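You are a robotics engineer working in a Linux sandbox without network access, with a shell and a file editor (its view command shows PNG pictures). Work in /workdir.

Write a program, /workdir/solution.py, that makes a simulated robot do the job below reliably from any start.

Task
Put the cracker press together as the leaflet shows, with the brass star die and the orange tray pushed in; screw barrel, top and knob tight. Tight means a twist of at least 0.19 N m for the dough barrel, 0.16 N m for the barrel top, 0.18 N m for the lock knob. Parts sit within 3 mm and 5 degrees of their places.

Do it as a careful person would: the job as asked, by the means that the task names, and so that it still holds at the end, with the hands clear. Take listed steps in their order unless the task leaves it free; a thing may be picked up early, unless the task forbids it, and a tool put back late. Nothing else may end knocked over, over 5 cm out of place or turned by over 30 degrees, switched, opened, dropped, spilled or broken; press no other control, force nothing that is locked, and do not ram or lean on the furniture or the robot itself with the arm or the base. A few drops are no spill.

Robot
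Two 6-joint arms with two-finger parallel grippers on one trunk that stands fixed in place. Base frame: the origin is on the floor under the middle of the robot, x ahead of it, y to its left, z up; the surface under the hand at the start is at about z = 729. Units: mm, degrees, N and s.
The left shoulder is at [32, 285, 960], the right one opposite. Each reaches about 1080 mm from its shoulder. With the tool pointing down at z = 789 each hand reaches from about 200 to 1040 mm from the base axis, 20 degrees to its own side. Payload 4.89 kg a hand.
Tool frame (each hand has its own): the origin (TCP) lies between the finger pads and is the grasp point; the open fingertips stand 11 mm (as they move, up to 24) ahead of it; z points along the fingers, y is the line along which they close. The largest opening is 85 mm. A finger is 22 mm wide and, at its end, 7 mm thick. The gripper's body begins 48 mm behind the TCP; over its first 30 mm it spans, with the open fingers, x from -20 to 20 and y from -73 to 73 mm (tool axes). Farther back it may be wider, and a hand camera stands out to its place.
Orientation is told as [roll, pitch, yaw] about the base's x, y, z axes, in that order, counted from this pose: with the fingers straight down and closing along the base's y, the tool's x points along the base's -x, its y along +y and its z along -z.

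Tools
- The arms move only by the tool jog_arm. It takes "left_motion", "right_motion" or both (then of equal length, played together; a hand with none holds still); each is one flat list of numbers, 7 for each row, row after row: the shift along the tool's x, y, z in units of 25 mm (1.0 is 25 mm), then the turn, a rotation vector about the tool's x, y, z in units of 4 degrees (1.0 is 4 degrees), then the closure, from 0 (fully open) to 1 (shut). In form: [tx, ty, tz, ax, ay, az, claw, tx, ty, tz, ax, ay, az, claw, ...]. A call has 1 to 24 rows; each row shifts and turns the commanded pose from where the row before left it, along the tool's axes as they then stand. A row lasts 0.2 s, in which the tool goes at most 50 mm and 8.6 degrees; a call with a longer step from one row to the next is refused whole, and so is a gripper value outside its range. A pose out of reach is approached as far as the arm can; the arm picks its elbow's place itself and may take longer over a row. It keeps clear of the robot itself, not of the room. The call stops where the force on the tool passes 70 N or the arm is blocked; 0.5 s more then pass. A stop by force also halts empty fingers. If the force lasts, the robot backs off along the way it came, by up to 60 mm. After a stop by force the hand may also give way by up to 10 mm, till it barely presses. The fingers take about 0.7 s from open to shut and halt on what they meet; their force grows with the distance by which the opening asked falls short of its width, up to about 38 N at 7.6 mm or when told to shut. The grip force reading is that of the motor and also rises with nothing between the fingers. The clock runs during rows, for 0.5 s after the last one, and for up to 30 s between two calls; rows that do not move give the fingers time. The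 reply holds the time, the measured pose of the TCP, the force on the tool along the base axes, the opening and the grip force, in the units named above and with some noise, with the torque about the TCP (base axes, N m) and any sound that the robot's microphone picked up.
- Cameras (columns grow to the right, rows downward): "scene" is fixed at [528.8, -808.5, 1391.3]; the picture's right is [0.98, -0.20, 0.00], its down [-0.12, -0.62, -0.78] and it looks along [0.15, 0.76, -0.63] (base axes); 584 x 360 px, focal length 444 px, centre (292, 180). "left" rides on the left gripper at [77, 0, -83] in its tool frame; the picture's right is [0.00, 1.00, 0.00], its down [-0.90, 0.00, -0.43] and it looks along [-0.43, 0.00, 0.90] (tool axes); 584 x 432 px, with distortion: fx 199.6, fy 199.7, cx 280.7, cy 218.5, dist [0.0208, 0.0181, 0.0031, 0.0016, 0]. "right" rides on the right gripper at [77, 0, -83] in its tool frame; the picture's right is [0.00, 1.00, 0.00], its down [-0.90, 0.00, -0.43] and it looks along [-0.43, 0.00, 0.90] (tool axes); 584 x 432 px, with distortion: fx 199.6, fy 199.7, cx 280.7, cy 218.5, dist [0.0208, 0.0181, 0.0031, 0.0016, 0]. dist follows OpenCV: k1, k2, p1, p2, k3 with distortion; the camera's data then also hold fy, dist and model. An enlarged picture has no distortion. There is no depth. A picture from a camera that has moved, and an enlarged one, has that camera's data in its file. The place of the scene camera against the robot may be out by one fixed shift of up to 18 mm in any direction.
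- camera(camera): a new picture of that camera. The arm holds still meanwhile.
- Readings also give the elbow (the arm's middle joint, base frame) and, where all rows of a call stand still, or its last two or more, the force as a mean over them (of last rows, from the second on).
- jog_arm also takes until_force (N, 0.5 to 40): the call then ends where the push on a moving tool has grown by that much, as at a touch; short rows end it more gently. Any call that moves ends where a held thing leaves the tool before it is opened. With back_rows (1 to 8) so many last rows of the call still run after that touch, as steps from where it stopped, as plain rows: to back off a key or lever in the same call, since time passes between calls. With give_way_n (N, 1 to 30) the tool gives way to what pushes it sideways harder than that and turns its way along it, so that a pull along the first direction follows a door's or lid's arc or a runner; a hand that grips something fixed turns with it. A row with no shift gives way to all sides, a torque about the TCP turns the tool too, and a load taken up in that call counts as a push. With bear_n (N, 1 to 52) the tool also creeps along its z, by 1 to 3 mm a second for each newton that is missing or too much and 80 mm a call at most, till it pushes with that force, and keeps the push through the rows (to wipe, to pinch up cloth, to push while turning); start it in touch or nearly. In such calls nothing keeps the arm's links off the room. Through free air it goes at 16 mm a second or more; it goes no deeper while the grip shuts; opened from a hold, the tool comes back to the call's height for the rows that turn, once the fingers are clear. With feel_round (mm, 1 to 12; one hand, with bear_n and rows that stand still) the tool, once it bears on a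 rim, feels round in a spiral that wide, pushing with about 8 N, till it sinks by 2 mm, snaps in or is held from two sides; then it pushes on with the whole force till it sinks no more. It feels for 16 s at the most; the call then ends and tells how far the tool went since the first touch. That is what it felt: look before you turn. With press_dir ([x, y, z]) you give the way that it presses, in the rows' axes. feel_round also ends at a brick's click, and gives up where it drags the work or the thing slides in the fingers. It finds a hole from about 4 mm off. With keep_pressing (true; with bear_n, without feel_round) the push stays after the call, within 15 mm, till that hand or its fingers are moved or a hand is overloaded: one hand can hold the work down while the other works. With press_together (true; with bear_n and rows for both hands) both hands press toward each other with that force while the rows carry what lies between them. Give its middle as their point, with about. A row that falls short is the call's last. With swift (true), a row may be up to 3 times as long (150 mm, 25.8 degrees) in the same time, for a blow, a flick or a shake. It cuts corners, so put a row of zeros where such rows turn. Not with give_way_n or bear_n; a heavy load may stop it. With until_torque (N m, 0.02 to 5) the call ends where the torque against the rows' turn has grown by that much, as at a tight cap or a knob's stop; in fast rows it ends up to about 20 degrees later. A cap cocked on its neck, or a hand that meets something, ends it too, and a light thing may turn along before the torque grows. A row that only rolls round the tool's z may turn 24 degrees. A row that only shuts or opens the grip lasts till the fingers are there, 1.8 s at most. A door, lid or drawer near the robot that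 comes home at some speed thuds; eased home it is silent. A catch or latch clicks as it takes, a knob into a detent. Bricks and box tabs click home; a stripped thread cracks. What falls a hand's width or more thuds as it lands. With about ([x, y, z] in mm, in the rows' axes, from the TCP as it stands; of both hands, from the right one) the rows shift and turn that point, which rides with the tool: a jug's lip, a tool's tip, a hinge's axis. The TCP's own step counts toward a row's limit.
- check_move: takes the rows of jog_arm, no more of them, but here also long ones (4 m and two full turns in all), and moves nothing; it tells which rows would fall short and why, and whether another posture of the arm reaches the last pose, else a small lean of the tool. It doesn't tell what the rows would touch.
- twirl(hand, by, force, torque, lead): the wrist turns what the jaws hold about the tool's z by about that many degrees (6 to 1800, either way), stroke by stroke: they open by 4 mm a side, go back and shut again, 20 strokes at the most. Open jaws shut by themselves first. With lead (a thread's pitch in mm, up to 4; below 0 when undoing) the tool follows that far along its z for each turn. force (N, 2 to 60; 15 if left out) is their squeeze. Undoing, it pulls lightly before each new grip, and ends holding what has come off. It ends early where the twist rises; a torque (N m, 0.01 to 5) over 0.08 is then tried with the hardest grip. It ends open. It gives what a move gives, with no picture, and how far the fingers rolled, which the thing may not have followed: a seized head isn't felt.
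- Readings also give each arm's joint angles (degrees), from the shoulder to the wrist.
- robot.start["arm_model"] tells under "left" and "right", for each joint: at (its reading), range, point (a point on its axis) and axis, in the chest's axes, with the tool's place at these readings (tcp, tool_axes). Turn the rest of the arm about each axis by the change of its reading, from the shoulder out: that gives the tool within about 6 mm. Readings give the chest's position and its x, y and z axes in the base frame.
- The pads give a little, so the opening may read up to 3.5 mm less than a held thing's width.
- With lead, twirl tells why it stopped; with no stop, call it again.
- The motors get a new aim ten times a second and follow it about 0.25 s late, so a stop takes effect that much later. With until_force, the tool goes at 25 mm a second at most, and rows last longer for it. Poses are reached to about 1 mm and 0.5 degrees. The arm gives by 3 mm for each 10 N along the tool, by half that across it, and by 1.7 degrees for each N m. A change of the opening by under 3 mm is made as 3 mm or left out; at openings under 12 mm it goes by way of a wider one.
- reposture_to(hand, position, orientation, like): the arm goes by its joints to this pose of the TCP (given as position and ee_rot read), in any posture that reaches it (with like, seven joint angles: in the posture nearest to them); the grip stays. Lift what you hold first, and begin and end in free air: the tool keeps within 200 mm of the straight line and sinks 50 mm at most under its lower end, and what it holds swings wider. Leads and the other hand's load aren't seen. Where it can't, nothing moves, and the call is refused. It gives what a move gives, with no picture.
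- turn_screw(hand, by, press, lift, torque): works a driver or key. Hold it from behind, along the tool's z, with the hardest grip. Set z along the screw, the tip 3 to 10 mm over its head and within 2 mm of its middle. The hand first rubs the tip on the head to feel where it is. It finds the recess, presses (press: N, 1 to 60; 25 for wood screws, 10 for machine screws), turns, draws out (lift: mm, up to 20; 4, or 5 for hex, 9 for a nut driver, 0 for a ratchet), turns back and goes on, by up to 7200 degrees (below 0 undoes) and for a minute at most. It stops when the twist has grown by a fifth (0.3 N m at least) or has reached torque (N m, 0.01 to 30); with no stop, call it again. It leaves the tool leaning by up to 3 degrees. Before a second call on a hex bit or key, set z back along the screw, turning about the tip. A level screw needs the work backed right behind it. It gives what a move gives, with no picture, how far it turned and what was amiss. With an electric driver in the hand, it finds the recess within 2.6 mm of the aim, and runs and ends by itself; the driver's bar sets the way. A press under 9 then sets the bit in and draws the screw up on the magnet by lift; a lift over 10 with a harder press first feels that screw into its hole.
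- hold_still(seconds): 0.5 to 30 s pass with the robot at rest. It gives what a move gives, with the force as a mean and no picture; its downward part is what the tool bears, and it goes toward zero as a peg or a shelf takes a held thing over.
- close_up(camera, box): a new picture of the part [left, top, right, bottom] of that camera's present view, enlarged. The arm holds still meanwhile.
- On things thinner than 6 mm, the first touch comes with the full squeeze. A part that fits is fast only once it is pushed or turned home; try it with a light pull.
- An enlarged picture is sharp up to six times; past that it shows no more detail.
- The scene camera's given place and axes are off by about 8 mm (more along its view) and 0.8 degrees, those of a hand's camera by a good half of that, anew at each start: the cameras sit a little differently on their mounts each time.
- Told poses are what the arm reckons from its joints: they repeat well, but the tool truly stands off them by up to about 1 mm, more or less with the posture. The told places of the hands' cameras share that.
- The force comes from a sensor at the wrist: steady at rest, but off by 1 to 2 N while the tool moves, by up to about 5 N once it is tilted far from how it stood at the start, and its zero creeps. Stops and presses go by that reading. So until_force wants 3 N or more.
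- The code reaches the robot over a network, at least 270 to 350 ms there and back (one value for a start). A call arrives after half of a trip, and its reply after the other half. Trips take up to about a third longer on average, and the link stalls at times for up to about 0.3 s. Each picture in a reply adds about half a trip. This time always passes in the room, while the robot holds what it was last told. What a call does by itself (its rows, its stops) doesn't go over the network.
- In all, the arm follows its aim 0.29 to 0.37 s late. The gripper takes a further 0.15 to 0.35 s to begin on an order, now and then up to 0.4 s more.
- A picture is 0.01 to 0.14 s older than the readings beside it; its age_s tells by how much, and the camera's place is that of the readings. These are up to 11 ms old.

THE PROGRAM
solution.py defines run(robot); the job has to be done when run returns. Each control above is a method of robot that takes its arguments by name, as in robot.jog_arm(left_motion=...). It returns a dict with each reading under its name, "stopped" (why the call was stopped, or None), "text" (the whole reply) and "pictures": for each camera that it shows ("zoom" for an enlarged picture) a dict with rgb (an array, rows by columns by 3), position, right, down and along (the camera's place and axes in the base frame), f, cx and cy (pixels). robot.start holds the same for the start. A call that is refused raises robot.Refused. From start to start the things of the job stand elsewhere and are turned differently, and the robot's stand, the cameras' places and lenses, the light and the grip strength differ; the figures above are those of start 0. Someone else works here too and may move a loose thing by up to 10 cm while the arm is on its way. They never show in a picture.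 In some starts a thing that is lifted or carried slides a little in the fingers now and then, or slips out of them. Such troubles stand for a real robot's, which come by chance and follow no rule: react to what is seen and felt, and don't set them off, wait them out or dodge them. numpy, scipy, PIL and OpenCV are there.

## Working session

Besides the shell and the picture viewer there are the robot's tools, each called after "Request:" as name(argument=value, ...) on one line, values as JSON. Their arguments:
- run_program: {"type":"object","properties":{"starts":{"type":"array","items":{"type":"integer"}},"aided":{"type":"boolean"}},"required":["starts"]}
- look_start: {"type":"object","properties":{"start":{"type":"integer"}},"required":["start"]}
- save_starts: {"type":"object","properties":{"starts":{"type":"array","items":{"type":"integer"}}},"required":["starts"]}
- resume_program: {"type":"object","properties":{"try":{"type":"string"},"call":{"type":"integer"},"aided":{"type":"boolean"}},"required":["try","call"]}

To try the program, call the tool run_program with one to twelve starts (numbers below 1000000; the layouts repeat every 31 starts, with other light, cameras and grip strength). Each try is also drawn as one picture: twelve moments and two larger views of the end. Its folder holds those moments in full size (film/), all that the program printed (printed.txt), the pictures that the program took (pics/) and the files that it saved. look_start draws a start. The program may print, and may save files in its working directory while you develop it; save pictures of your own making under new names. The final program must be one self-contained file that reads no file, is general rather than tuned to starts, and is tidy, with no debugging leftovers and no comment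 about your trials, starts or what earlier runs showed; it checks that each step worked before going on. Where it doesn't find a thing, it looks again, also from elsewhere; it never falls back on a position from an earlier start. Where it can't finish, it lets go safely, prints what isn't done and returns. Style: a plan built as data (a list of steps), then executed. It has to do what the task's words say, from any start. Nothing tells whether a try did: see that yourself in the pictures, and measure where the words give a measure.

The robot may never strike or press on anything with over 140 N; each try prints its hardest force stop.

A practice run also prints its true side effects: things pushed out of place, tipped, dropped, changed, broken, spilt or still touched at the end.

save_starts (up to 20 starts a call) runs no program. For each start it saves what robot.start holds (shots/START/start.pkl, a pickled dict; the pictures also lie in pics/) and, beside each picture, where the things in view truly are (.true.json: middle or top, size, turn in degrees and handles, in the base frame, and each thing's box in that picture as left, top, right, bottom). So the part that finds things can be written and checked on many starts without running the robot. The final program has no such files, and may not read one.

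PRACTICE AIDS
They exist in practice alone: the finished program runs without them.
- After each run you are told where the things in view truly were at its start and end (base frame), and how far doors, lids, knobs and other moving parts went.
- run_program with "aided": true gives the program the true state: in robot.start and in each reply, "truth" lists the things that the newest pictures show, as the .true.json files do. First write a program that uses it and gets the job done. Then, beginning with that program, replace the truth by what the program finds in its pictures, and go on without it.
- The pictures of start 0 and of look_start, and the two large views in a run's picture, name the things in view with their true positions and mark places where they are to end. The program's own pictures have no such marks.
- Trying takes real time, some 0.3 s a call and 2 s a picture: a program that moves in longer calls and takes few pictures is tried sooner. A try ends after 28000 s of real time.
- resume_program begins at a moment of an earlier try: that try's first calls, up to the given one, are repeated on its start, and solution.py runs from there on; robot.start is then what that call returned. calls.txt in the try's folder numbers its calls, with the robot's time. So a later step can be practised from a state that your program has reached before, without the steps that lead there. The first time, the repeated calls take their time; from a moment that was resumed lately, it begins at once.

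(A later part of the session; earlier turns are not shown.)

```bash
cd /workdir && wc -l src/*.py && cat src/01_head.py src/02*.py
```

```text
  115 src/01_head.py
  111 src/02_shapes.py
  127 src/03_things.py
  283 src/04_arm.py
  307 src/05_vision.py
  156 src/06_finding.py
  201 src/07_grips.py
  234 src/08_handling.py
  347 src/09_mounting.py
   54 src/10_plan.py
 1935 total
"""Assemble the cracker press as its leaflet shows."""
import collections
import contextlib
import functools
import itertools

import cv2
import numpy as np
from scipy import ndimage
from scipy.spatial.distance import cdist
from scipy.spatial.transform import Rotation

# ---------------------------------------------------------------- geometry
# A pose is a 4 x 4 matrix; lengths are mm and angles degrees.

X, Y, Z = np.eye(3)


def unit(v):
    v = np.asarray(v, float)
    return v / np.maximum(np.linalg.norm(v, axis=-1, keepdims=True), 1e-9)


def length(v):
    return float(np.linalg.norm(v))


def wrap(angle, period=360.0):
    return (angle + period / 2) % period - period / 2


def shift(x, y=None, z=None):
    pose = np.eye(4)
    pose[:3, 3] = x if y is None else (x, y, z)
    return pose


def turn(axis, angle, about=(0, 0, 0)):
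    x, y, z = unit(axis)
    cross = np.array([[0, -z, y], [z, 0, -x], [-y, x, 0]])
    a = np.radians(angle)
    pose = np.eye(4)
    pose[:3, :3] += np.sin(a) * cross + (1 - np.cos(a)) * cross @ cross
    pose[:3, 3] = about - pose[:3, :3] @ about
    return pose


def inverse(pose):
    back = np.eye(4)
    back[:3, :3] = pose[:3, :3].T
    back[:3, 3] = -pose[:3, 3] @ pose[:3, :3]
    return back


def carry(pose, points):
    """Points moved by a pose, or by each of a stack of poses."""
    offset = pose[:3, 3] if pose.ndim == 2 else pose[:, None, :3, 3]
    return np.asarray(points, float) @ pose[..., :3, :3].swapaxes(-1, -2) + offset


def place(pose):
    return pose[:3, 3].copy()


def angle_between(a, b):
    return float(np.degrees(np.arccos(np.clip(unit(a) @ unit(b), -1, 1))))


def heading(v):
    return float(np.degrees(np.arctan2(v[1], v[0])))


def tilt(pose):
    return angle_between(pose[:3, 2], Z)


def swing(a, b, about=(0, 0, 0)):
    """The shortest turn that takes the direction a to the direction b."""
    axis = np.cross(a, b)
    if length(axis) < 1e-6:
        axis = np.cross(a, (0.6, 0.8, 0.01))
    return turn(axis, angle_between(a, b), about)


def nudge(step, about=(0, 0, 0)):
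    """The motion of six numbers: a shift and a rotation vector."""
    return shift(step[:3]) @ turn(step[3:], length(step[3:]), about)


def motion(start, end):
    """The six numbers that take one pose to another, in the first one's axes."""
    step = inverse(start) @ end
    return np.r_[place(step), Rotation.from_matrix(step[:3, :3]).as_rotvec(degrees=True)]


def pointing_down(point, yaw=0.0):
    return shift(point) @ turn(Z, yaw) @ turn(Y, 180)


def slant(bearing, lean):
    """The direction that leans from straight down toward a bearing."""
    return carry(turn(Z, bearing) @ turn(Y, -lean), -Z)


def filled_in(path):
    """A path of straight stretches, with further poses along them."""
    stretches = [np.linspace(a, b, int(length(place(b - a)) / 40) + 1, False) for a, b in zip(path, path[1:])]
    return np.concatenate([*stretches, path[-1:]])


def spun_like(goal, pose, period):
    """The goal turned about its z by as many periods as bring it nearest to a pose."""
    spin = heading((inverse(goal) @ pose)[:3, 0])
    return goal @ turn(Z, spin - wrap(spin, period))

# ------------------------------------------------------------------ shapes


def outline(half_x, half_y, corner, z, centre=(0, 0)):
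    """A level rectangle with rounded corners, anticlockwise; a circle if all three sizes are equal."""
    if corner >= max(half_x, half_y):
        a = np.radians(np.arange(0, 360, 7.5))
        points = corner * np.c_[np.cos(a), np.sin(a)]
    else:
        points = np.array([(sx * (half_x - corner) + corner * np.cos(a), sy * (half_y - corner) + corner * np.sin(a))
                           for k, (sx, sy) in enumerate([(1, 1), (-1, 1), (-1, -1), (1, -1)])
                           for a in np.radians(90 * k + np.linspace(0, 90, 5 if corner > 0 else 1))])
    return np.c_[points + centre, np.full(len(points), float(z))]


def circle(radius, z):
    return outline(radius, radius, radius, z)


class Solid:
    """A convex body: an outline extruded along z and drawn in as its profile of (inset, z) pairs says."""

    def __init__(self, half_x, half_y, corner, profile, centre):
        loops = np.array([outline(half_x - d, half_y - d, corner - d, z, centre) for d, z in profile])
        ahead = np.roll(loops, -1, axis=1)
        sides = unit(np.cross(ahead[:-1] - loops[:-1], loops[1:] - loops[:-1]))
        cap = np.tile(Z, (1, loops.shape[1], 1))
        faces = np.concatenate([-cap, sides, cap])
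        self.edges = np.concatenate([
            np.stack([loops, ahead, faces[:-1], faces[1:]], 2).reshape(-1, 4, 3),
            np.stack([loops[:-1], loops[1:], sides, np.roll(sides, 1, 1)], 2).reshape(-1, 4, 3)])
        self.normals = np.vstack([sides.reshape(-1, 3), -Z, Z])
        self.offsets = (self.normals * np.vstack([loops[:-1].reshape(-1, 3), loops[0, 0], loops[-1, 0]])).sum(1)
        self.corners = loops.reshape(-1, 3)
        low, high = profile[0][1], profile[-1][1]
        self.middle = np.array([*centre, (low + high) / 2])
        self.core = np.array([half_x - corner, half_y - corner, (high - low) / 2])
        self.corner = corner

    def distance(self, points):
        """The signed distance to the prism round the body."""
        x, y, z = np.moveaxis(np.abs(points - self.middle) - self.core, -1, 0)
        flat = np.hypot(np.maximum(x, 0), np.maximum(y, 0)) + np.minimum(np.maximum(x, y), 0) - self.corner
        return np.hypot(np.maximum(flat, 0), np.maximum(z, 0)) + np.minimum(np.maximum(flat, z), 0)

    def crossed(self, points, rays, margin):
        """Which stretches from points to points + rays pass through the body grown by margin."""
        rate = rays @ self.normals.T
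        rate[np.abs(rate) < 1e-9] = 1e-9
        t = (self.offsets + margin - points @ self.normals.T) / rate
        return np.where(rate < 0, t, 0).max(1) < np.where(rate > 0, t, 1).min(1)


def lathe(*profile, centre=(0, 0)):
    """A solid of revolution from (radius, z) pairs."""
    widest = max(radius for radius, _ in profile)
    return Solid(widest, widest, widest, [(widest - radius, z) for radius, z in profile], centre)


def block(half_x, half_y, low, high, corner=0.0, ease=0.0, centre=(0, 0)):
    """A box; corner rounds its upright edges and ease its top and bottom ones."""
    arc = [(ease * (1 - np.sin(a)), ease * (1 - np.cos(a))) for a in np.radians([0, 30, 60, 90] if ease else [0])]
    return Solid(half_x, half_y, corner, [(d, low + z) for d, z in arc] + [(d, high - z) for d, z in arc[::-1]], centre)


class Shape:
    """Solids and the marks on their top and bottom faces, sampled along every edge that a camera may see."""

    def __init__(self, solids, above=(), below=(), spacing=2.5):
        self.solids = solids
        edges = [solid.edges for solid in solids]
        for loops, facing in ((above, Z), (below, -Z)):
            for loop in loops:
                normal = np.tile(facing, (len(loop), 1))
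                edges.append(np.stack([loop, np.roll(loop, -1, 0), normal, normal], 1))
        start, end, left, right = np.concatenate(edges).transpose(1, 0, 2)
        size = np.linalg.norm(end - start, axis=1)
        count = np.maximum(np.ceil(size / spacing).astype(int), 1)
        edge = np.repeat(np.arange(len(size)), count)
        along = np.concatenate([(np.arange(n) + 0.5) / n for n in count])
        self.points = start[edge] + along[:, None] * (end - start)[edge]
        self.tangents = unit(end - start)[edge]
        self.left, self.right = left[edge], right[edge]
        bend = (self.left * self.right).sum(1)
        self.sharp = (bend < 0.75) | (self.left == self.right).all(1)
        self.share = (size / count)[edge] / spacing
        self.corners = np.vstack([solid.corners for solid in solids])
        self.middle = (self.corners.min(0) + self.corners.max(0)) / 2
        self.radius = np.linalg.norm(self.corners - self.middle, axis=1).max()
        self.height = self.corners[:, 2].max()
        cubes = np.round(self.points / (0.2 * self.radius + 3))
        self.skin = self.points[np.unique(cubes, axis=0, return_index=True)[1]]

    def distance(self, points):
        return np.min([solid.distance(points) for solid in self.solids], 0)

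    def crossed(self, points, rays, margin):
        return np.any([solid.crossed(points, rays, margin) for solid in self.solids], 0)

    def seen_from(self, eye):
        """Indices of the edge samples in sight, and their outward directions (zero off the silhouette)."""
        rays = eye - self.points
        a, b = (rays * self.left).sum(1) > 0, (rays * self.right).sum(1) > 0
        index = np.flatnonzero((a != b) | (self.sharp & a))
        index = index[~self.crossed(self.points[index], rays[index], -0.15)]
        out = unit(np.cross(self.tangents[index], rays[index]))
        out *= np.sign((out * (self.left + self.right)[index]).sum(1))[:, None]
        backed = self.crossed(self.points[index] + 0.6 * out - rays[index], 2 * rays[index], 0)
        return index, out * (~backed & (a != b)[index])[:, None]
```

```bash
cd /workdir && ls src dev && cat src/03*.py src/04*.py
```

```text
dev:
aid.py
brief
col.py
colstat.py
drop.py
e1.py
e10.py
e11.py
e12.py
e2.py
e3.py
e4.py
e5.py
e6.py
e7.py
e8.py
e9.py
ed.py
geofit.py
geofit2.py
geofit3.py
geofit4.py
lay.py
lg
lib0.py
mc.py
mk.py
ml.py
moves.py
off.py
old_shapes.py
p1.py
q1.py
q2.py
q3.py
q4.py
q5.py
q6.py
q7.py
qs.py
s1.py
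see.py
sh.py
side.py
sim.py
slips.py
st.py
stat.py
sv.py
tile.py
top.py
tq
v1.py
v1.sh
v2.py
v3.py
v4.py
v5.py
v6.py
v7.py
v8.py
wrap.py
x1.py

src:
01_head.py
02_shapes.py
03_things.py
04_arm.py
05_vision.py
06_finding.py
07_grips.py
08_handling.py
09_mounting.py
10_plan.py
# ------------------------------------------------------------------ things
# Each thing's frame has its origin under its axis and z up; the stand's front is its -y.

STAR = np.array([(r * np.cos(a), r * np.sin(a), 0) for r, a in zip([12.9, 5.3] * 6, np.radians(np.arange(0, 360, 30)))])
DIE = lathe((19.4, 0), (20, 0.6), (20, 12.4), (19.4, 13))
BOARD = Shape([block(100, 140, 0, 8)], spacing=8)
SHAPES = {
    "stand": Shape([block(70, 75, 2, 12, 2.6, 2.5, (0, -20)), block(66, 32, 70, 80), lathe((23.7, 80), (23.7, 91)),
                    block(43, 2.6, 12, 22, centre=(0, 41.6)),
                    *[lathe((9, 12), (9, 70), centre=(x, 0)) for x in (-56, 56)],
                    *[block(2, 54.3, 12, 16.5, centre=(x, -15.4)) for x in (-41.2, 41.2)]], spacing=4),
    "tray": Shape([Solid(38, 58.2, 7.5, [(3, 0), (1.6, 0.6), (1, 2), (0, 16.8), (0.4, 17.6), (1.2, 18)], (0, 0))],
                  [outline(35.3, 55.5, 4.8, 17.5)]),
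    "top": Shape([lathe((27, 0), (27, 16)), lathe((11, 16), (11, 22))], [circle(6.4, 22)], [circle(22.5, 0)]),
    "star die": Shape([DIE], [STAR + 13 * Z], [STAR], spacing=1.5),
    "handle": Shape([block(58, 12, 0, 16, 3.1, 3)], [outline(4.6, 4.6, 0, 16)], [outline(4.6, 4.6, 0, 0)]),
    "knob": Shape([lathe((9, 0), (9, 4)), lathe((13.8, 4), (13.8, 12), (13.3, 15), (8, 16.4), (1, 17))],
                  [], [circle(3.2, 0)], spacing=1.5),
    "left board": BOARD,
    "right board": BOARD,
    "leaflet": Shape([block(210, 148, -2, 0, centre=(0, 148))], spacing=10),
    "barrel": Shape([lathe((28, 0), (28, 22), (22, 26)), lathe((22, 26), (22, 100))],
                    [circle(19, 100)], [circle(24.5, 0)]),
    "plunger": Shape([lathe((18.2, 0), (18.2, 13)), lathe((6, 13), (6, 104)), block(4, 4, 104, 118),
                      lathe((3, 118), (3, 131))]),
    "ribbon die": Shape([DIE], [outline(11, 0.8, 0, 13, (0, y)) for y in (-8, 0, 8)]),
}

# Colours as the logarithms of brightness, red over green and blue over green: their means and spreads.
WOOD = (4.55, 0.23, -0.35), (0.5, 0.06, 0.08)
TINTS = {
    "table": ((4.75, -0.08, 0.02), (0.6, 0.1, 0.1)),
    "stand": ((3.85, -0.57, -0.31), (0.6, 0.18, 0.13)),
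    "tray": ((4.1, 0.43, -1.3), (0.9, 0.14, 0.35)),
    "top": ((4.0, 1.2, 0.04), (0.6, 0.3, 0.15)),
    "star die": ((3.95, 0.19, -0.9), (0.55, 0.11, 0.22)),
    "handle": ((4.05, 0.39, -0.3), (0.45, 0.07, 0.08)),
    "knob": ((3.55, 0.0, 0.0), (0.35, 0.11, 0.11)),
    "left board": WOOD,
    "right board": WOOD,
    "leaflet": ((4.95, 0.03, -0.06), (0.5, 0.06, 0.06)),
    "barrel": ((4.6, 0.0, 0.0), (0.7, 0.13, 0.16)),
    "plunger": ((4.75, 0.04, -0.06), (0.6, 0.08, 0.1)),
    "ribbon die": ((4.45, -0.04, 0.05), (0.4, 0.1, 0.13)),
}
SHADE = np.array([0.87, 0.6, 0.5])   # what a hand's shadow leaves of a colour

# The tilts at which each thing may rest.
RESTS = {"stand": (0,), "tray": (0,), "top": (0, 18, 90, 160, 180), "star die": (0, 22, 90), "handle": (0, 90),
         "knob": (0, 40, 90, 156, 180), "left board": (0,), "right board": (0,), "leaflet": (60,),
         "barrel": (0, 94, 180), "plunger": (0, 28, 55, 76, 97), "ribbon die": (0, 22)}
FACING_ROBOT = 270   # the heading at which the leaflet can be read

# The turn about its axis that leaves each thing as it was; 1 for the round ones.
SYMMETRY = {"stand": 360, "tray": 180, "top": 1, "star die": 60, "handle": 180, "knob": 1, "left board": 180,
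            "right board": 180, "leaflet": 360, "barrel": 1, "plunger": 1, "ribbon die": 180}


class Trouble(Exception):
    """Something went otherwise than planned; the step may be tried again."""


class Thing:
    """A thing that lies on the table, or rides with a carrier: a hand or the stand."""

    def __init__(self, name):
        self.name, self.shape = name, SHAPES[name]
        self.views, self.fumbles = [], 0
        self.put(None)

    def put(self, pose, carrier=None):
        self.carrier, self.offset = carrier, inverse(carrier.pose) @ pose if carrier else pose

    @property
    def pose(self):
        return self.carrier.pose @ self.offset if self.carrier else self.offset

    @property
    def middle(self):
        return carry(self.pose, self.shape.middle)


class Cell:
    """The robot, its latest readings and what is known of the table."""

    def __init__(self, robot):
        self.robot = robot
        self.reading = robot.start
        self.lenses = robot.start["pictures"]
        self.arms = [Arm(self, "left"), Arm(self, "right")]
        self.driver = self.arms[1]
        self.things = {name: Thing(name) for name in SHAPES}
        self.stand = self.things["stand"]
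        self.boards = [thing for thing in self.things.values() if thing.shape is BOARD]
        self.table, self.left_wall = 730.0, 520.0
        self.chance = np.random.default_rng(0)

    def call(self, control, **arguments):
        reply = getattr(self.robot, control)(**arguments)
        if "left_position" in reply:
            self.reading = reply
        return reply

    def nearest_arm(self, point):
        return min(self.arms, key=lambda arm: arm.distance(point))

    def appoint_driver(self):
        """Leave the screwing to the other arm if that is clearly nearer to the press."""
        axis = place(self.stand.pose)
        if self.driver.other.distance(axis) < self.driver.distance(axis) - 2.5:
            self.driver = self.driver.other

    def obstacles(self, ignore=()):
        return [thing for thing in self.things.values() if thing.pose is not None and thing not in ignore
                and thing.carrier not in [*ignore, *self.arms]]

    def clearance(self, centres, radii, ignore=(), enough=60.0):
        """For each set of spheres, its distance to the table, the wall and the things, up to enough."""
        gaps = np.minimum(np.minimum(centres[..., 2] - self.table, self.left_wall - centres[..., 1]) - radii, enough)
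        radii = np.broadcast_to(radii, gaps.shape)
        for thing in self.obstacles(ignore):
            near = ((centres - thing.middle) ** 2).sum(-1) < (thing.shape.radius + radii + enough) ** 2
            if near.any():
                distance = thing.shape.distance(carry(inverse(thing.pose), centres[near]))
                gaps[near] = np.minimum(gaps[near], distance - radii[near])
        return gaps.min(-1)

# -------------------------------------------------------------------- arms

UPPER_ARM, FOREARM, WRIST_OFFSET, WRIST_LINK, TOOL_LENGTH = 425, 392, 134, 100, 242
ROLL_LIMIT = 170
WIDEST = 85
LIMB_RADII = (72,) * 8 + (100,) * 3
CAMERA = shift(77, 0, -83) @ turn(Y, -25.5) @ turn(Z, 90)


def fingertip(opening):
    """How far the fingertips stand ahead of the TCP."""
    return 11 + 54 * (np.sqrt(1 - ((opening / 2 - 5) / 57.15) ** 2) - 0.755)


def hand_spheres(opening):
    """Rows of x, y, z and radius that cover the gripper and, last, its camera, in the tool's frame."""
    pad, tip = opening / 2, fingertip(opening)
    finger = [(x, pad + y, tip - 0.5, 0.5) for x in (-10.5, 10.5) for y in (0.5, 7)]
    finger += [(x, pad + 3.8, tip - z, 3.8) for x in (-7.5, 0, 7.5) for z in (3.8, 10.5)]
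    finger += [(x, pad + 6.5, tip - z, 6.5) for x in (-5, 5) for z in (19, 27, 35, 43)]
    bend = np.arcsin((pad - 5) / 57.15) - np.radians(34)
    knuckle, joint = np.array([30.6 + 32 * np.cos(bend), -83.4 - 32 * np.sin(bend)]), np.array([pad + 25, tip - 51])
    finger += [(x, *p, 10) for x in (-6, 6) for p in [*np.linspace(knuckle, joint, 4), (pad + 15, tip - 44), (44, -82)]]
    finger += [(x, *p, 9) for x in (-12, 0, 12) for p in np.linspace((pad + 9, tip - 49), (18, -66), 3)]
    body = [(0, y, -69, 21.5) for y in (-20, 0, 20)] + [(0, y, -92, 33) for y in (-12, 12)]
    body += [(0, 0, -z, 43) for z in (128, 160, 195)] + [(0, 0, -245, 60), (0, 0, -275, 58)]
    body += [(-40, 0, -92, 25), (-40, 0, -112, 25), (55, 0, -115, 18), (83, 0, -98, 26)]
    return np.array(finger + [(x, -y, z, r) for x, y, z, r in finger] + body, float)


HANDS = np.array([hand_spheres(opening) for opening in range(WIDEST + 1)])


def in_rows(start, end):
    """The poses that divide a step so that no row turns farther than a row may."""
    step = motion(start, end)
    count = int(length(step[3:]) / (8.3 if length(step[:5]) > 1e-5 else 23.5)) + 1
    return [start @ nudge(step * (k + 1) / count) for k in range(count)]


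class Posture:
    """How an arm stands for each of some TCP places and tool directions, with its elbow up."""

    def __init__(self, arm, points, axes):
        self.wrist = points - TOOL_LENGTH * axes
        x, y, _ = (self.wrist - arm.base).T
        bearing = np.arctan2(y, x) - np.arcsin(np.clip(arm.inward * WRIST_OFFSET / np.hypot(x, y), -1, 1))
        out = np.c_[np.cos(bearing), np.sin(bearing), 0 * x]
        across = np.cross(Z, out)
        self.link = unit(np.cross(axes, across))
        self.knuckle = self.wrist - WRIST_LINK * self.link
        self.cuff = self.knuckle - arm.inward * WRIST_OFFSET * across
        span = np.linalg.norm(self.cuff - arm.base, axis=1, keepdims=True)
        along = (self.cuff - arm.base) / span
        part = np.minimum((span ** 2 + UPPER_ARM ** 2 - FOREARM ** 2) / (2 * span), UPPER_ARM)
        self.elbow = arm.base + part * along + np.sqrt(UPPER_ARM ** 2 - part ** 2) * np.cross(along, across)
        self.stretch = span[:, 0] / (UPPER_ARM + FOREARM)
        self.fine = ((0.4 < self.stretch) & (self.stretch < 0.988) & (np.abs((axes * across).sum(1)) < 0.92)
                     & (self.link[:, 2] > -0.8) & ((self.link * out).sum(1) > 0.1))
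        self.strain = ((self.stretch - np.clip(self.stretch, 0.47, 0.9)) / 0.02) ** 2

    def rolls(self, poses):
        """The angle of the last joint for tool poses with these places and directions."""
        x = poses[:, :3, 0]
        return np.degrees(np.arctan2((np.cross(x, self.link) * poses[:, :3, 2]).sum(1), -(x * self.link).sum(1)))

    def spheres(self):
        """Centres of spheres that cover the wrist, the forearm and, last, the room that the robot keeps round them."""
        wrist = [self.knuckle, (self.knuckle + self.wrist) / 2, (self.knuckle + self.cuff) / 2]
        forearm = [self.cuff + k * (self.elbow - self.cuff) for k in (0, 0.15, 0.3, 0.5, 0.7)]
        return np.stack(wrist + forearm + [self.wrist + k * (self.elbow - self.wrist) for k in (0.25, 0.45, 0.65)], 1)


class Arm:
    def __init__(self, cell, side):
        self.cell, self.side = cell, side
        self.inward = -1 if side == "left" else 1
        self.base = np.add(cell.reading["chest position"], (60, -420 * self.inward, 0))
        self.rest = pointing_down((430, -335 * self.inward, 1080))
        self.opening = min(self.read("width"), WIDEST)
        self.aim = self.pose
        self.mount, self.cast = np.zeros(6), np.zeros(3)
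        self.load, self.span = None, 0

    def read(self, name):
        return np.array(self.cell.reading[f"{self.side}_{name}"], float)

    @property
    def pose(self):
        pose = shift(self.read("position"))
        pose[:3, :3] = Rotation.from_euler("xyz", self.read("ee_rot"), degrees=True).as_matrix()
        return pose @ turn(Y, 180)

    @property
    def other(self):
        return next(arm for arm in self.cell.arms if arm is not self)

    def distance(self, points):
        return np.linalg.norm((points - self.base)[..., :2], axis=-1)

    def bearing(self, point):
        return heading(point - self.base)

    def posture(self, poses):
        return Posture(self, poses[:, :3, 3], poses[:, :3, 2])

    def roll(self, pose):
        return float(self.posture(pose[None]).rolls(pose[None])[0])

    def spheres(self, poses, opening=None):
        """Centres (one set for each pose) and radii of spheres that cover the hand and the forearm."""
        hands = HANDS[np.clip(np.round(self.read("width") if opening is None else opening), 0, WIDEST).astype(int)]
        limb = self.posture(poses).spheres()
        return np.concatenate([carry(poses, hands[..., :3]), limb], 1), np.r_[HANDS[0, :, 3], LIMB_RADII]

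    def clearance(self, poses, opening=None, ignore=(), parked=False):
        """For each pose, the room that the arm has from the table, the things and the other arm, as it is or parked."""
        centres, radii = self.spheres(poses, opening)
        other = self.other.rest if parked else self.other.pose
        return np.minimum(self.cell.clearance(centres, 1.1 * radii, ignore), self.apart(poses, other[None]))

    def apart(self, poses, others):
        """For each pose, how near the arm comes to the other arm in any of some poses."""
        (mine, radii), (theirs, _) = self.spheres(poses), self.other.spheres(others)
        big = radii > 9.5
        gaps = cdist(mine[:, big].reshape(-1, 3), theirs[:, big].reshape(-1, 3)) - np.tile(radii[big], len(others))
        return (gaps.min(1).reshape(len(poses), -1) - radii[big]).min(1)

    def choices(self, poses, costs, room, standoff=0, claimed=None):
        """Cheapest first, the poses in reach, also from a standoff, that have room, also from the other arm's claim."""
        posture, before = self.posture(poses), self.posture(poses @ shift(0, 0, -standoff))
        usable = np.flatnonzero(posture.fine & before.fine & (np.abs(posture.rolls(poses)) < ROLL_LIMIT))
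        usable = usable[np.argsort((costs + posture.strain)[usable])]
        for k in range(0, len(usable), 40):
            some = poses[usable[k:k + 40]]
            yield from some[(self.clearance(some) > room) & (claimed is None or self.apart(some, claimed) > room / 2)]

    def sweep(self, waypoints, step, angle):
        """Poses one row apart through waypoints of place, tool direction and roll, eased at both ends."""
        w = np.array([np.r_[point, axis, roll] for point, axis, roll in waypoints])
        rows = [max(length(b[:3] - a[:3]) / step, 1e-3,
                    (1.3 * angle_between(a[3:6], b[3:6]) + abs(b[6] - a[6]) + 0.1 * length(b[:2] - a[:2])) / angle)
                for a, b in zip(w, w[1:])]
        marks = np.r_[0, np.cumsum(rows)]
        pace = np.r_[0.3, 0.65, np.ones(max(int(marks[-1]) - 1, 0)), 0.65, 0.3, 0.1]
        w = np.array([np.interp(np.cumsum(pace) / pace.sum() * marks[-1], marks, column) for column in w.T]).T
        axes, rolls = unit(w[:, 3:6]), np.radians(w[:, 6:])
        link = Posture(self, w[:, :3], axes).link
        x = -np.cos(rolls) * link - np.sin(rolls) * np.cross(axes, link)
        poses = np.tile(np.eye(4), (len(w), 1, 1))
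        poses[:, :3] = np.stack([x, np.cross(axes, x), axes, w[:, :3]], 2)
        return poses

    def waypoint(self, pose, height=0.0, draw=0.0):
        """A pose as a waypoint: raised to a height, and drawn toward the shoulder as told or as the reach demands."""
        point = place(pose)
        if height or draw:
            point[2] = max(point[2], height)
            points = point + np.arange(draw, draw + 250, 10)[:, None] * unit((self.base - point) * (1, 1, 0))
            point = points[np.argmax(Posture(self, points, np.tile(pose[:3, 2], (len(points), 1))).stretch < 0.965)]
        return point, pose[:3, 2], self.roll(pose)

    def route(self, goal):
        """A way to a pose, if there is one: straight, over the top, or else by a detour picked at random."""
        heights = [max(self.aim[2, 3], goal[2, 3])] + [self.cell.table + h for h in (150, 220, 290, 360, 430)]
        arches = [[self.waypoint(self.aim, h, a), self.waypoint(goal, h, b)]
                  for h in heights for a, b in ((0, 0), (90, 0), (0, 90), (170, 170), (-90, -40))]
        best = self.best_way(goal, [[], *arches], 8)
        if best is not None:
            return best
        steps = self.cell.chance.uniform((-250, -150, 0), (60, 150, 280), (150, 2, 3))
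        detours = [[self.waypoint(shift(a) @ self.aim), self.waypoint(shift(b) @ goal)] for a, b in steps]
        return self.best_way(goal, arches + detours, 4)

    def best_way(self, goal, ways, margin):
        """The best, if any, of the ways to a pose through some lists of waypoints: short, in reach and well clear."""
        step, angle = (22, 6) if self.load else (30, 7)
        ends = self.waypoint(self.aim), self.waypoint(goal)
        options = sorted((self.sweep([ends[0], *way, ends[1]], step, angle) for way in ways), key=len)
        best, least = None, np.inf
        for poses in options:
            if len(poses) < least and self.posture(poses).fine[1:].all():
                room = self.clearance(poses)
                if self.load:
                    skin = carry(poses @ self.load.offset, self.load.shape.skin)
                    room = np.minimum(room, self.cell.clearance(skin, 0))
                cost = len(poses) + ((np.maximum(50 - room, 0) / 20) ** 3).sum()
                if cost < least and room.min() > min(margin, room[0] - 1, room[-1] - 1):
                    best, least = poses, cost
        return best

    def play(self, poses, **options):
        """Run the tool through poses, one a row; returns why it stopped early, if it did."""
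        poses = [pose for pair in zip([self.aim, *poses], poses) for pose in in_rows(*pair)]
        for k in range(0, len(poses), 24):
            aims = [self.aim, *poses[k:k + 24]]
            rows = [[*motion(*pair) / (25, 25, 25, 4, 4, 4), 1 - self.opening / WIDEST] for pair in zip(aims, aims[1:])]
            rows = {f"{self.side}_motion": np.round(rows, 5).ravel().tolist()}
            reply = self.cell.call("jog_arm", **rows, **options)
            error, hindered = motion(aims[-1], self.pose), "out of reach" in reply["text"]
            if reply["stopped"] or hindered or "bear_n" in options:
                self.aim = self.pose
            else:
                self.aim = aims[-1] @ nudge(0.3 * error)
            if self.load and self.read("width") < max(self.span - 4, 0.4 * self.span):
                raise Trouble(f"the {self.unload().name} slipped out of the fingers")
            if reply["stopped"]:
                return reply["stopped"]
            if hindered and length(error[:3]) > 8:
                raise Trouble(f"the {self.side} arm fell short of its aim")
        return None

    def travel(self, goal):
        """Go to a pose through free air."""
        way = self.route(goal)
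        if way is None:
            raise Trouble(f"the {self.side} arm finds no free way")
        stopped = self.play(way)
        if stopped or length(place(self.pose) - place(goal)) > 12:
            raise Trouble(f"the {self.side} arm did not get through: {stopped or 'it fell short'}")

    def glide(self, goal, speed=60.0, **options):
        """Go straight to a pose near by, at a speed in mm a second."""
        return self.play(self.sweep([self.waypoint(self.aim), self.waypoint(goal)], 0.2 * speed, 4), **options)

    def spin(self, angle, rate=22.5, **options):
        """Roll the tool about its z, by at most rate degrees a row."""
        angles = np.linspace(0, angle, int(abs(angle) / rate) + 2)[1:]
        return self.play([self.aim @ turn(Z, a) for a in angles], **options)

    def park(self):
        if length(place(self.rest) - place(self.pose)) > 20:
            self.travel(self.rest)

    def grip(self, opening):
        self.opening = np.clip(opening, 0, WIDEST)
        self.play([self.aim])

    def clasp(self, thing, width, excess=0):
        """Shut the fingers with their whole force on a thing that has a width, or up to an excess more."""
        self.grip(width - 9)
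        if not width - 3.5 < self.read("width") < width + 2.5 + excess:
            raise Trouble(f"the fingers did not close squarely on the {thing.name}")
        self.span = min(self.read("width"), width)

    def unload(self):
        thing, self.load = self.load, None
        thing.put(thing.pose)
        return thing

    def face(self, point, direction, distance, roll=None, room=35, claimed=None):
        """Bring the camera to look at a point as nearly as may be along a direction and from a distance."""
        sight = CAMERA @ turn(X, 16)
        sides = [unit(np.cross(direction, carry(turn(Z, a), X))) for a in range(10, 370, 45)]
        directions = [direction] + [carry(turn(side, lean), direction) for side in sides for lean in (12, 25, 40)]
        spins = np.array([turn(Z, a) @ inverse(sight) for a in range(0, 360, 15)])
        poses, costs = [], []
        for d, farther in itertools.product(directions, (1, 1.2, 1.5)):
            poses.append(shift(point) @ swing(Z, d) @ shift(0, 0, -distance * farther) @ spins)
            costs += [angle_between(d, direction) + 60 * (farther - 1)] * len(spins)
        poses = np.concatenate(poses)
        rolls = self.posture(poses).rolls(poses)
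        costs += 0.08 * np.abs(rolls - self.roll(self.aim)) if roll is None else 0.4 * np.abs(rolls - roll)
        for goal in itertools.islice(self.choices(poses, costs, room, 0, claimed), 0, 400, 20):
            if self.route(goal) is not None:
                return self.travel(goal)
        raise Trouble(f"the {self.side} camera finds no place to look from")

    def photograph(self, point, radius):
        """An enlarged picture of a ball round a point."""
        lens = self.cell.lenses[self.side]
        ball = carry(inverse(self.pose @ CAMERA), point) + radius * np.r_[np.eye(3), -np.eye(3)]
        spots = ball[:, :2] / np.maximum(ball[:, 2:], 20) * lens["f"] + (lens["cx"], lens["cy"])
        size = np.array(lens["rgb"].shape[1::-1])
        half = size / 2 * np.clip((np.ptp(spots, axis=0) / size).max(), 1 / 6, 1)
        middle = np.clip((spots.min(0) + spots.max(0)) / 2, half, size - half)
        return self.enlarge(np.r_[middle - half, middle + half])

    def enlarge(self, box):
        reply = self.cell.call("close_up", camera=self.side, box=[int(v) for v in box])
        return View(reply["pictures"]["zoom"], self)
```

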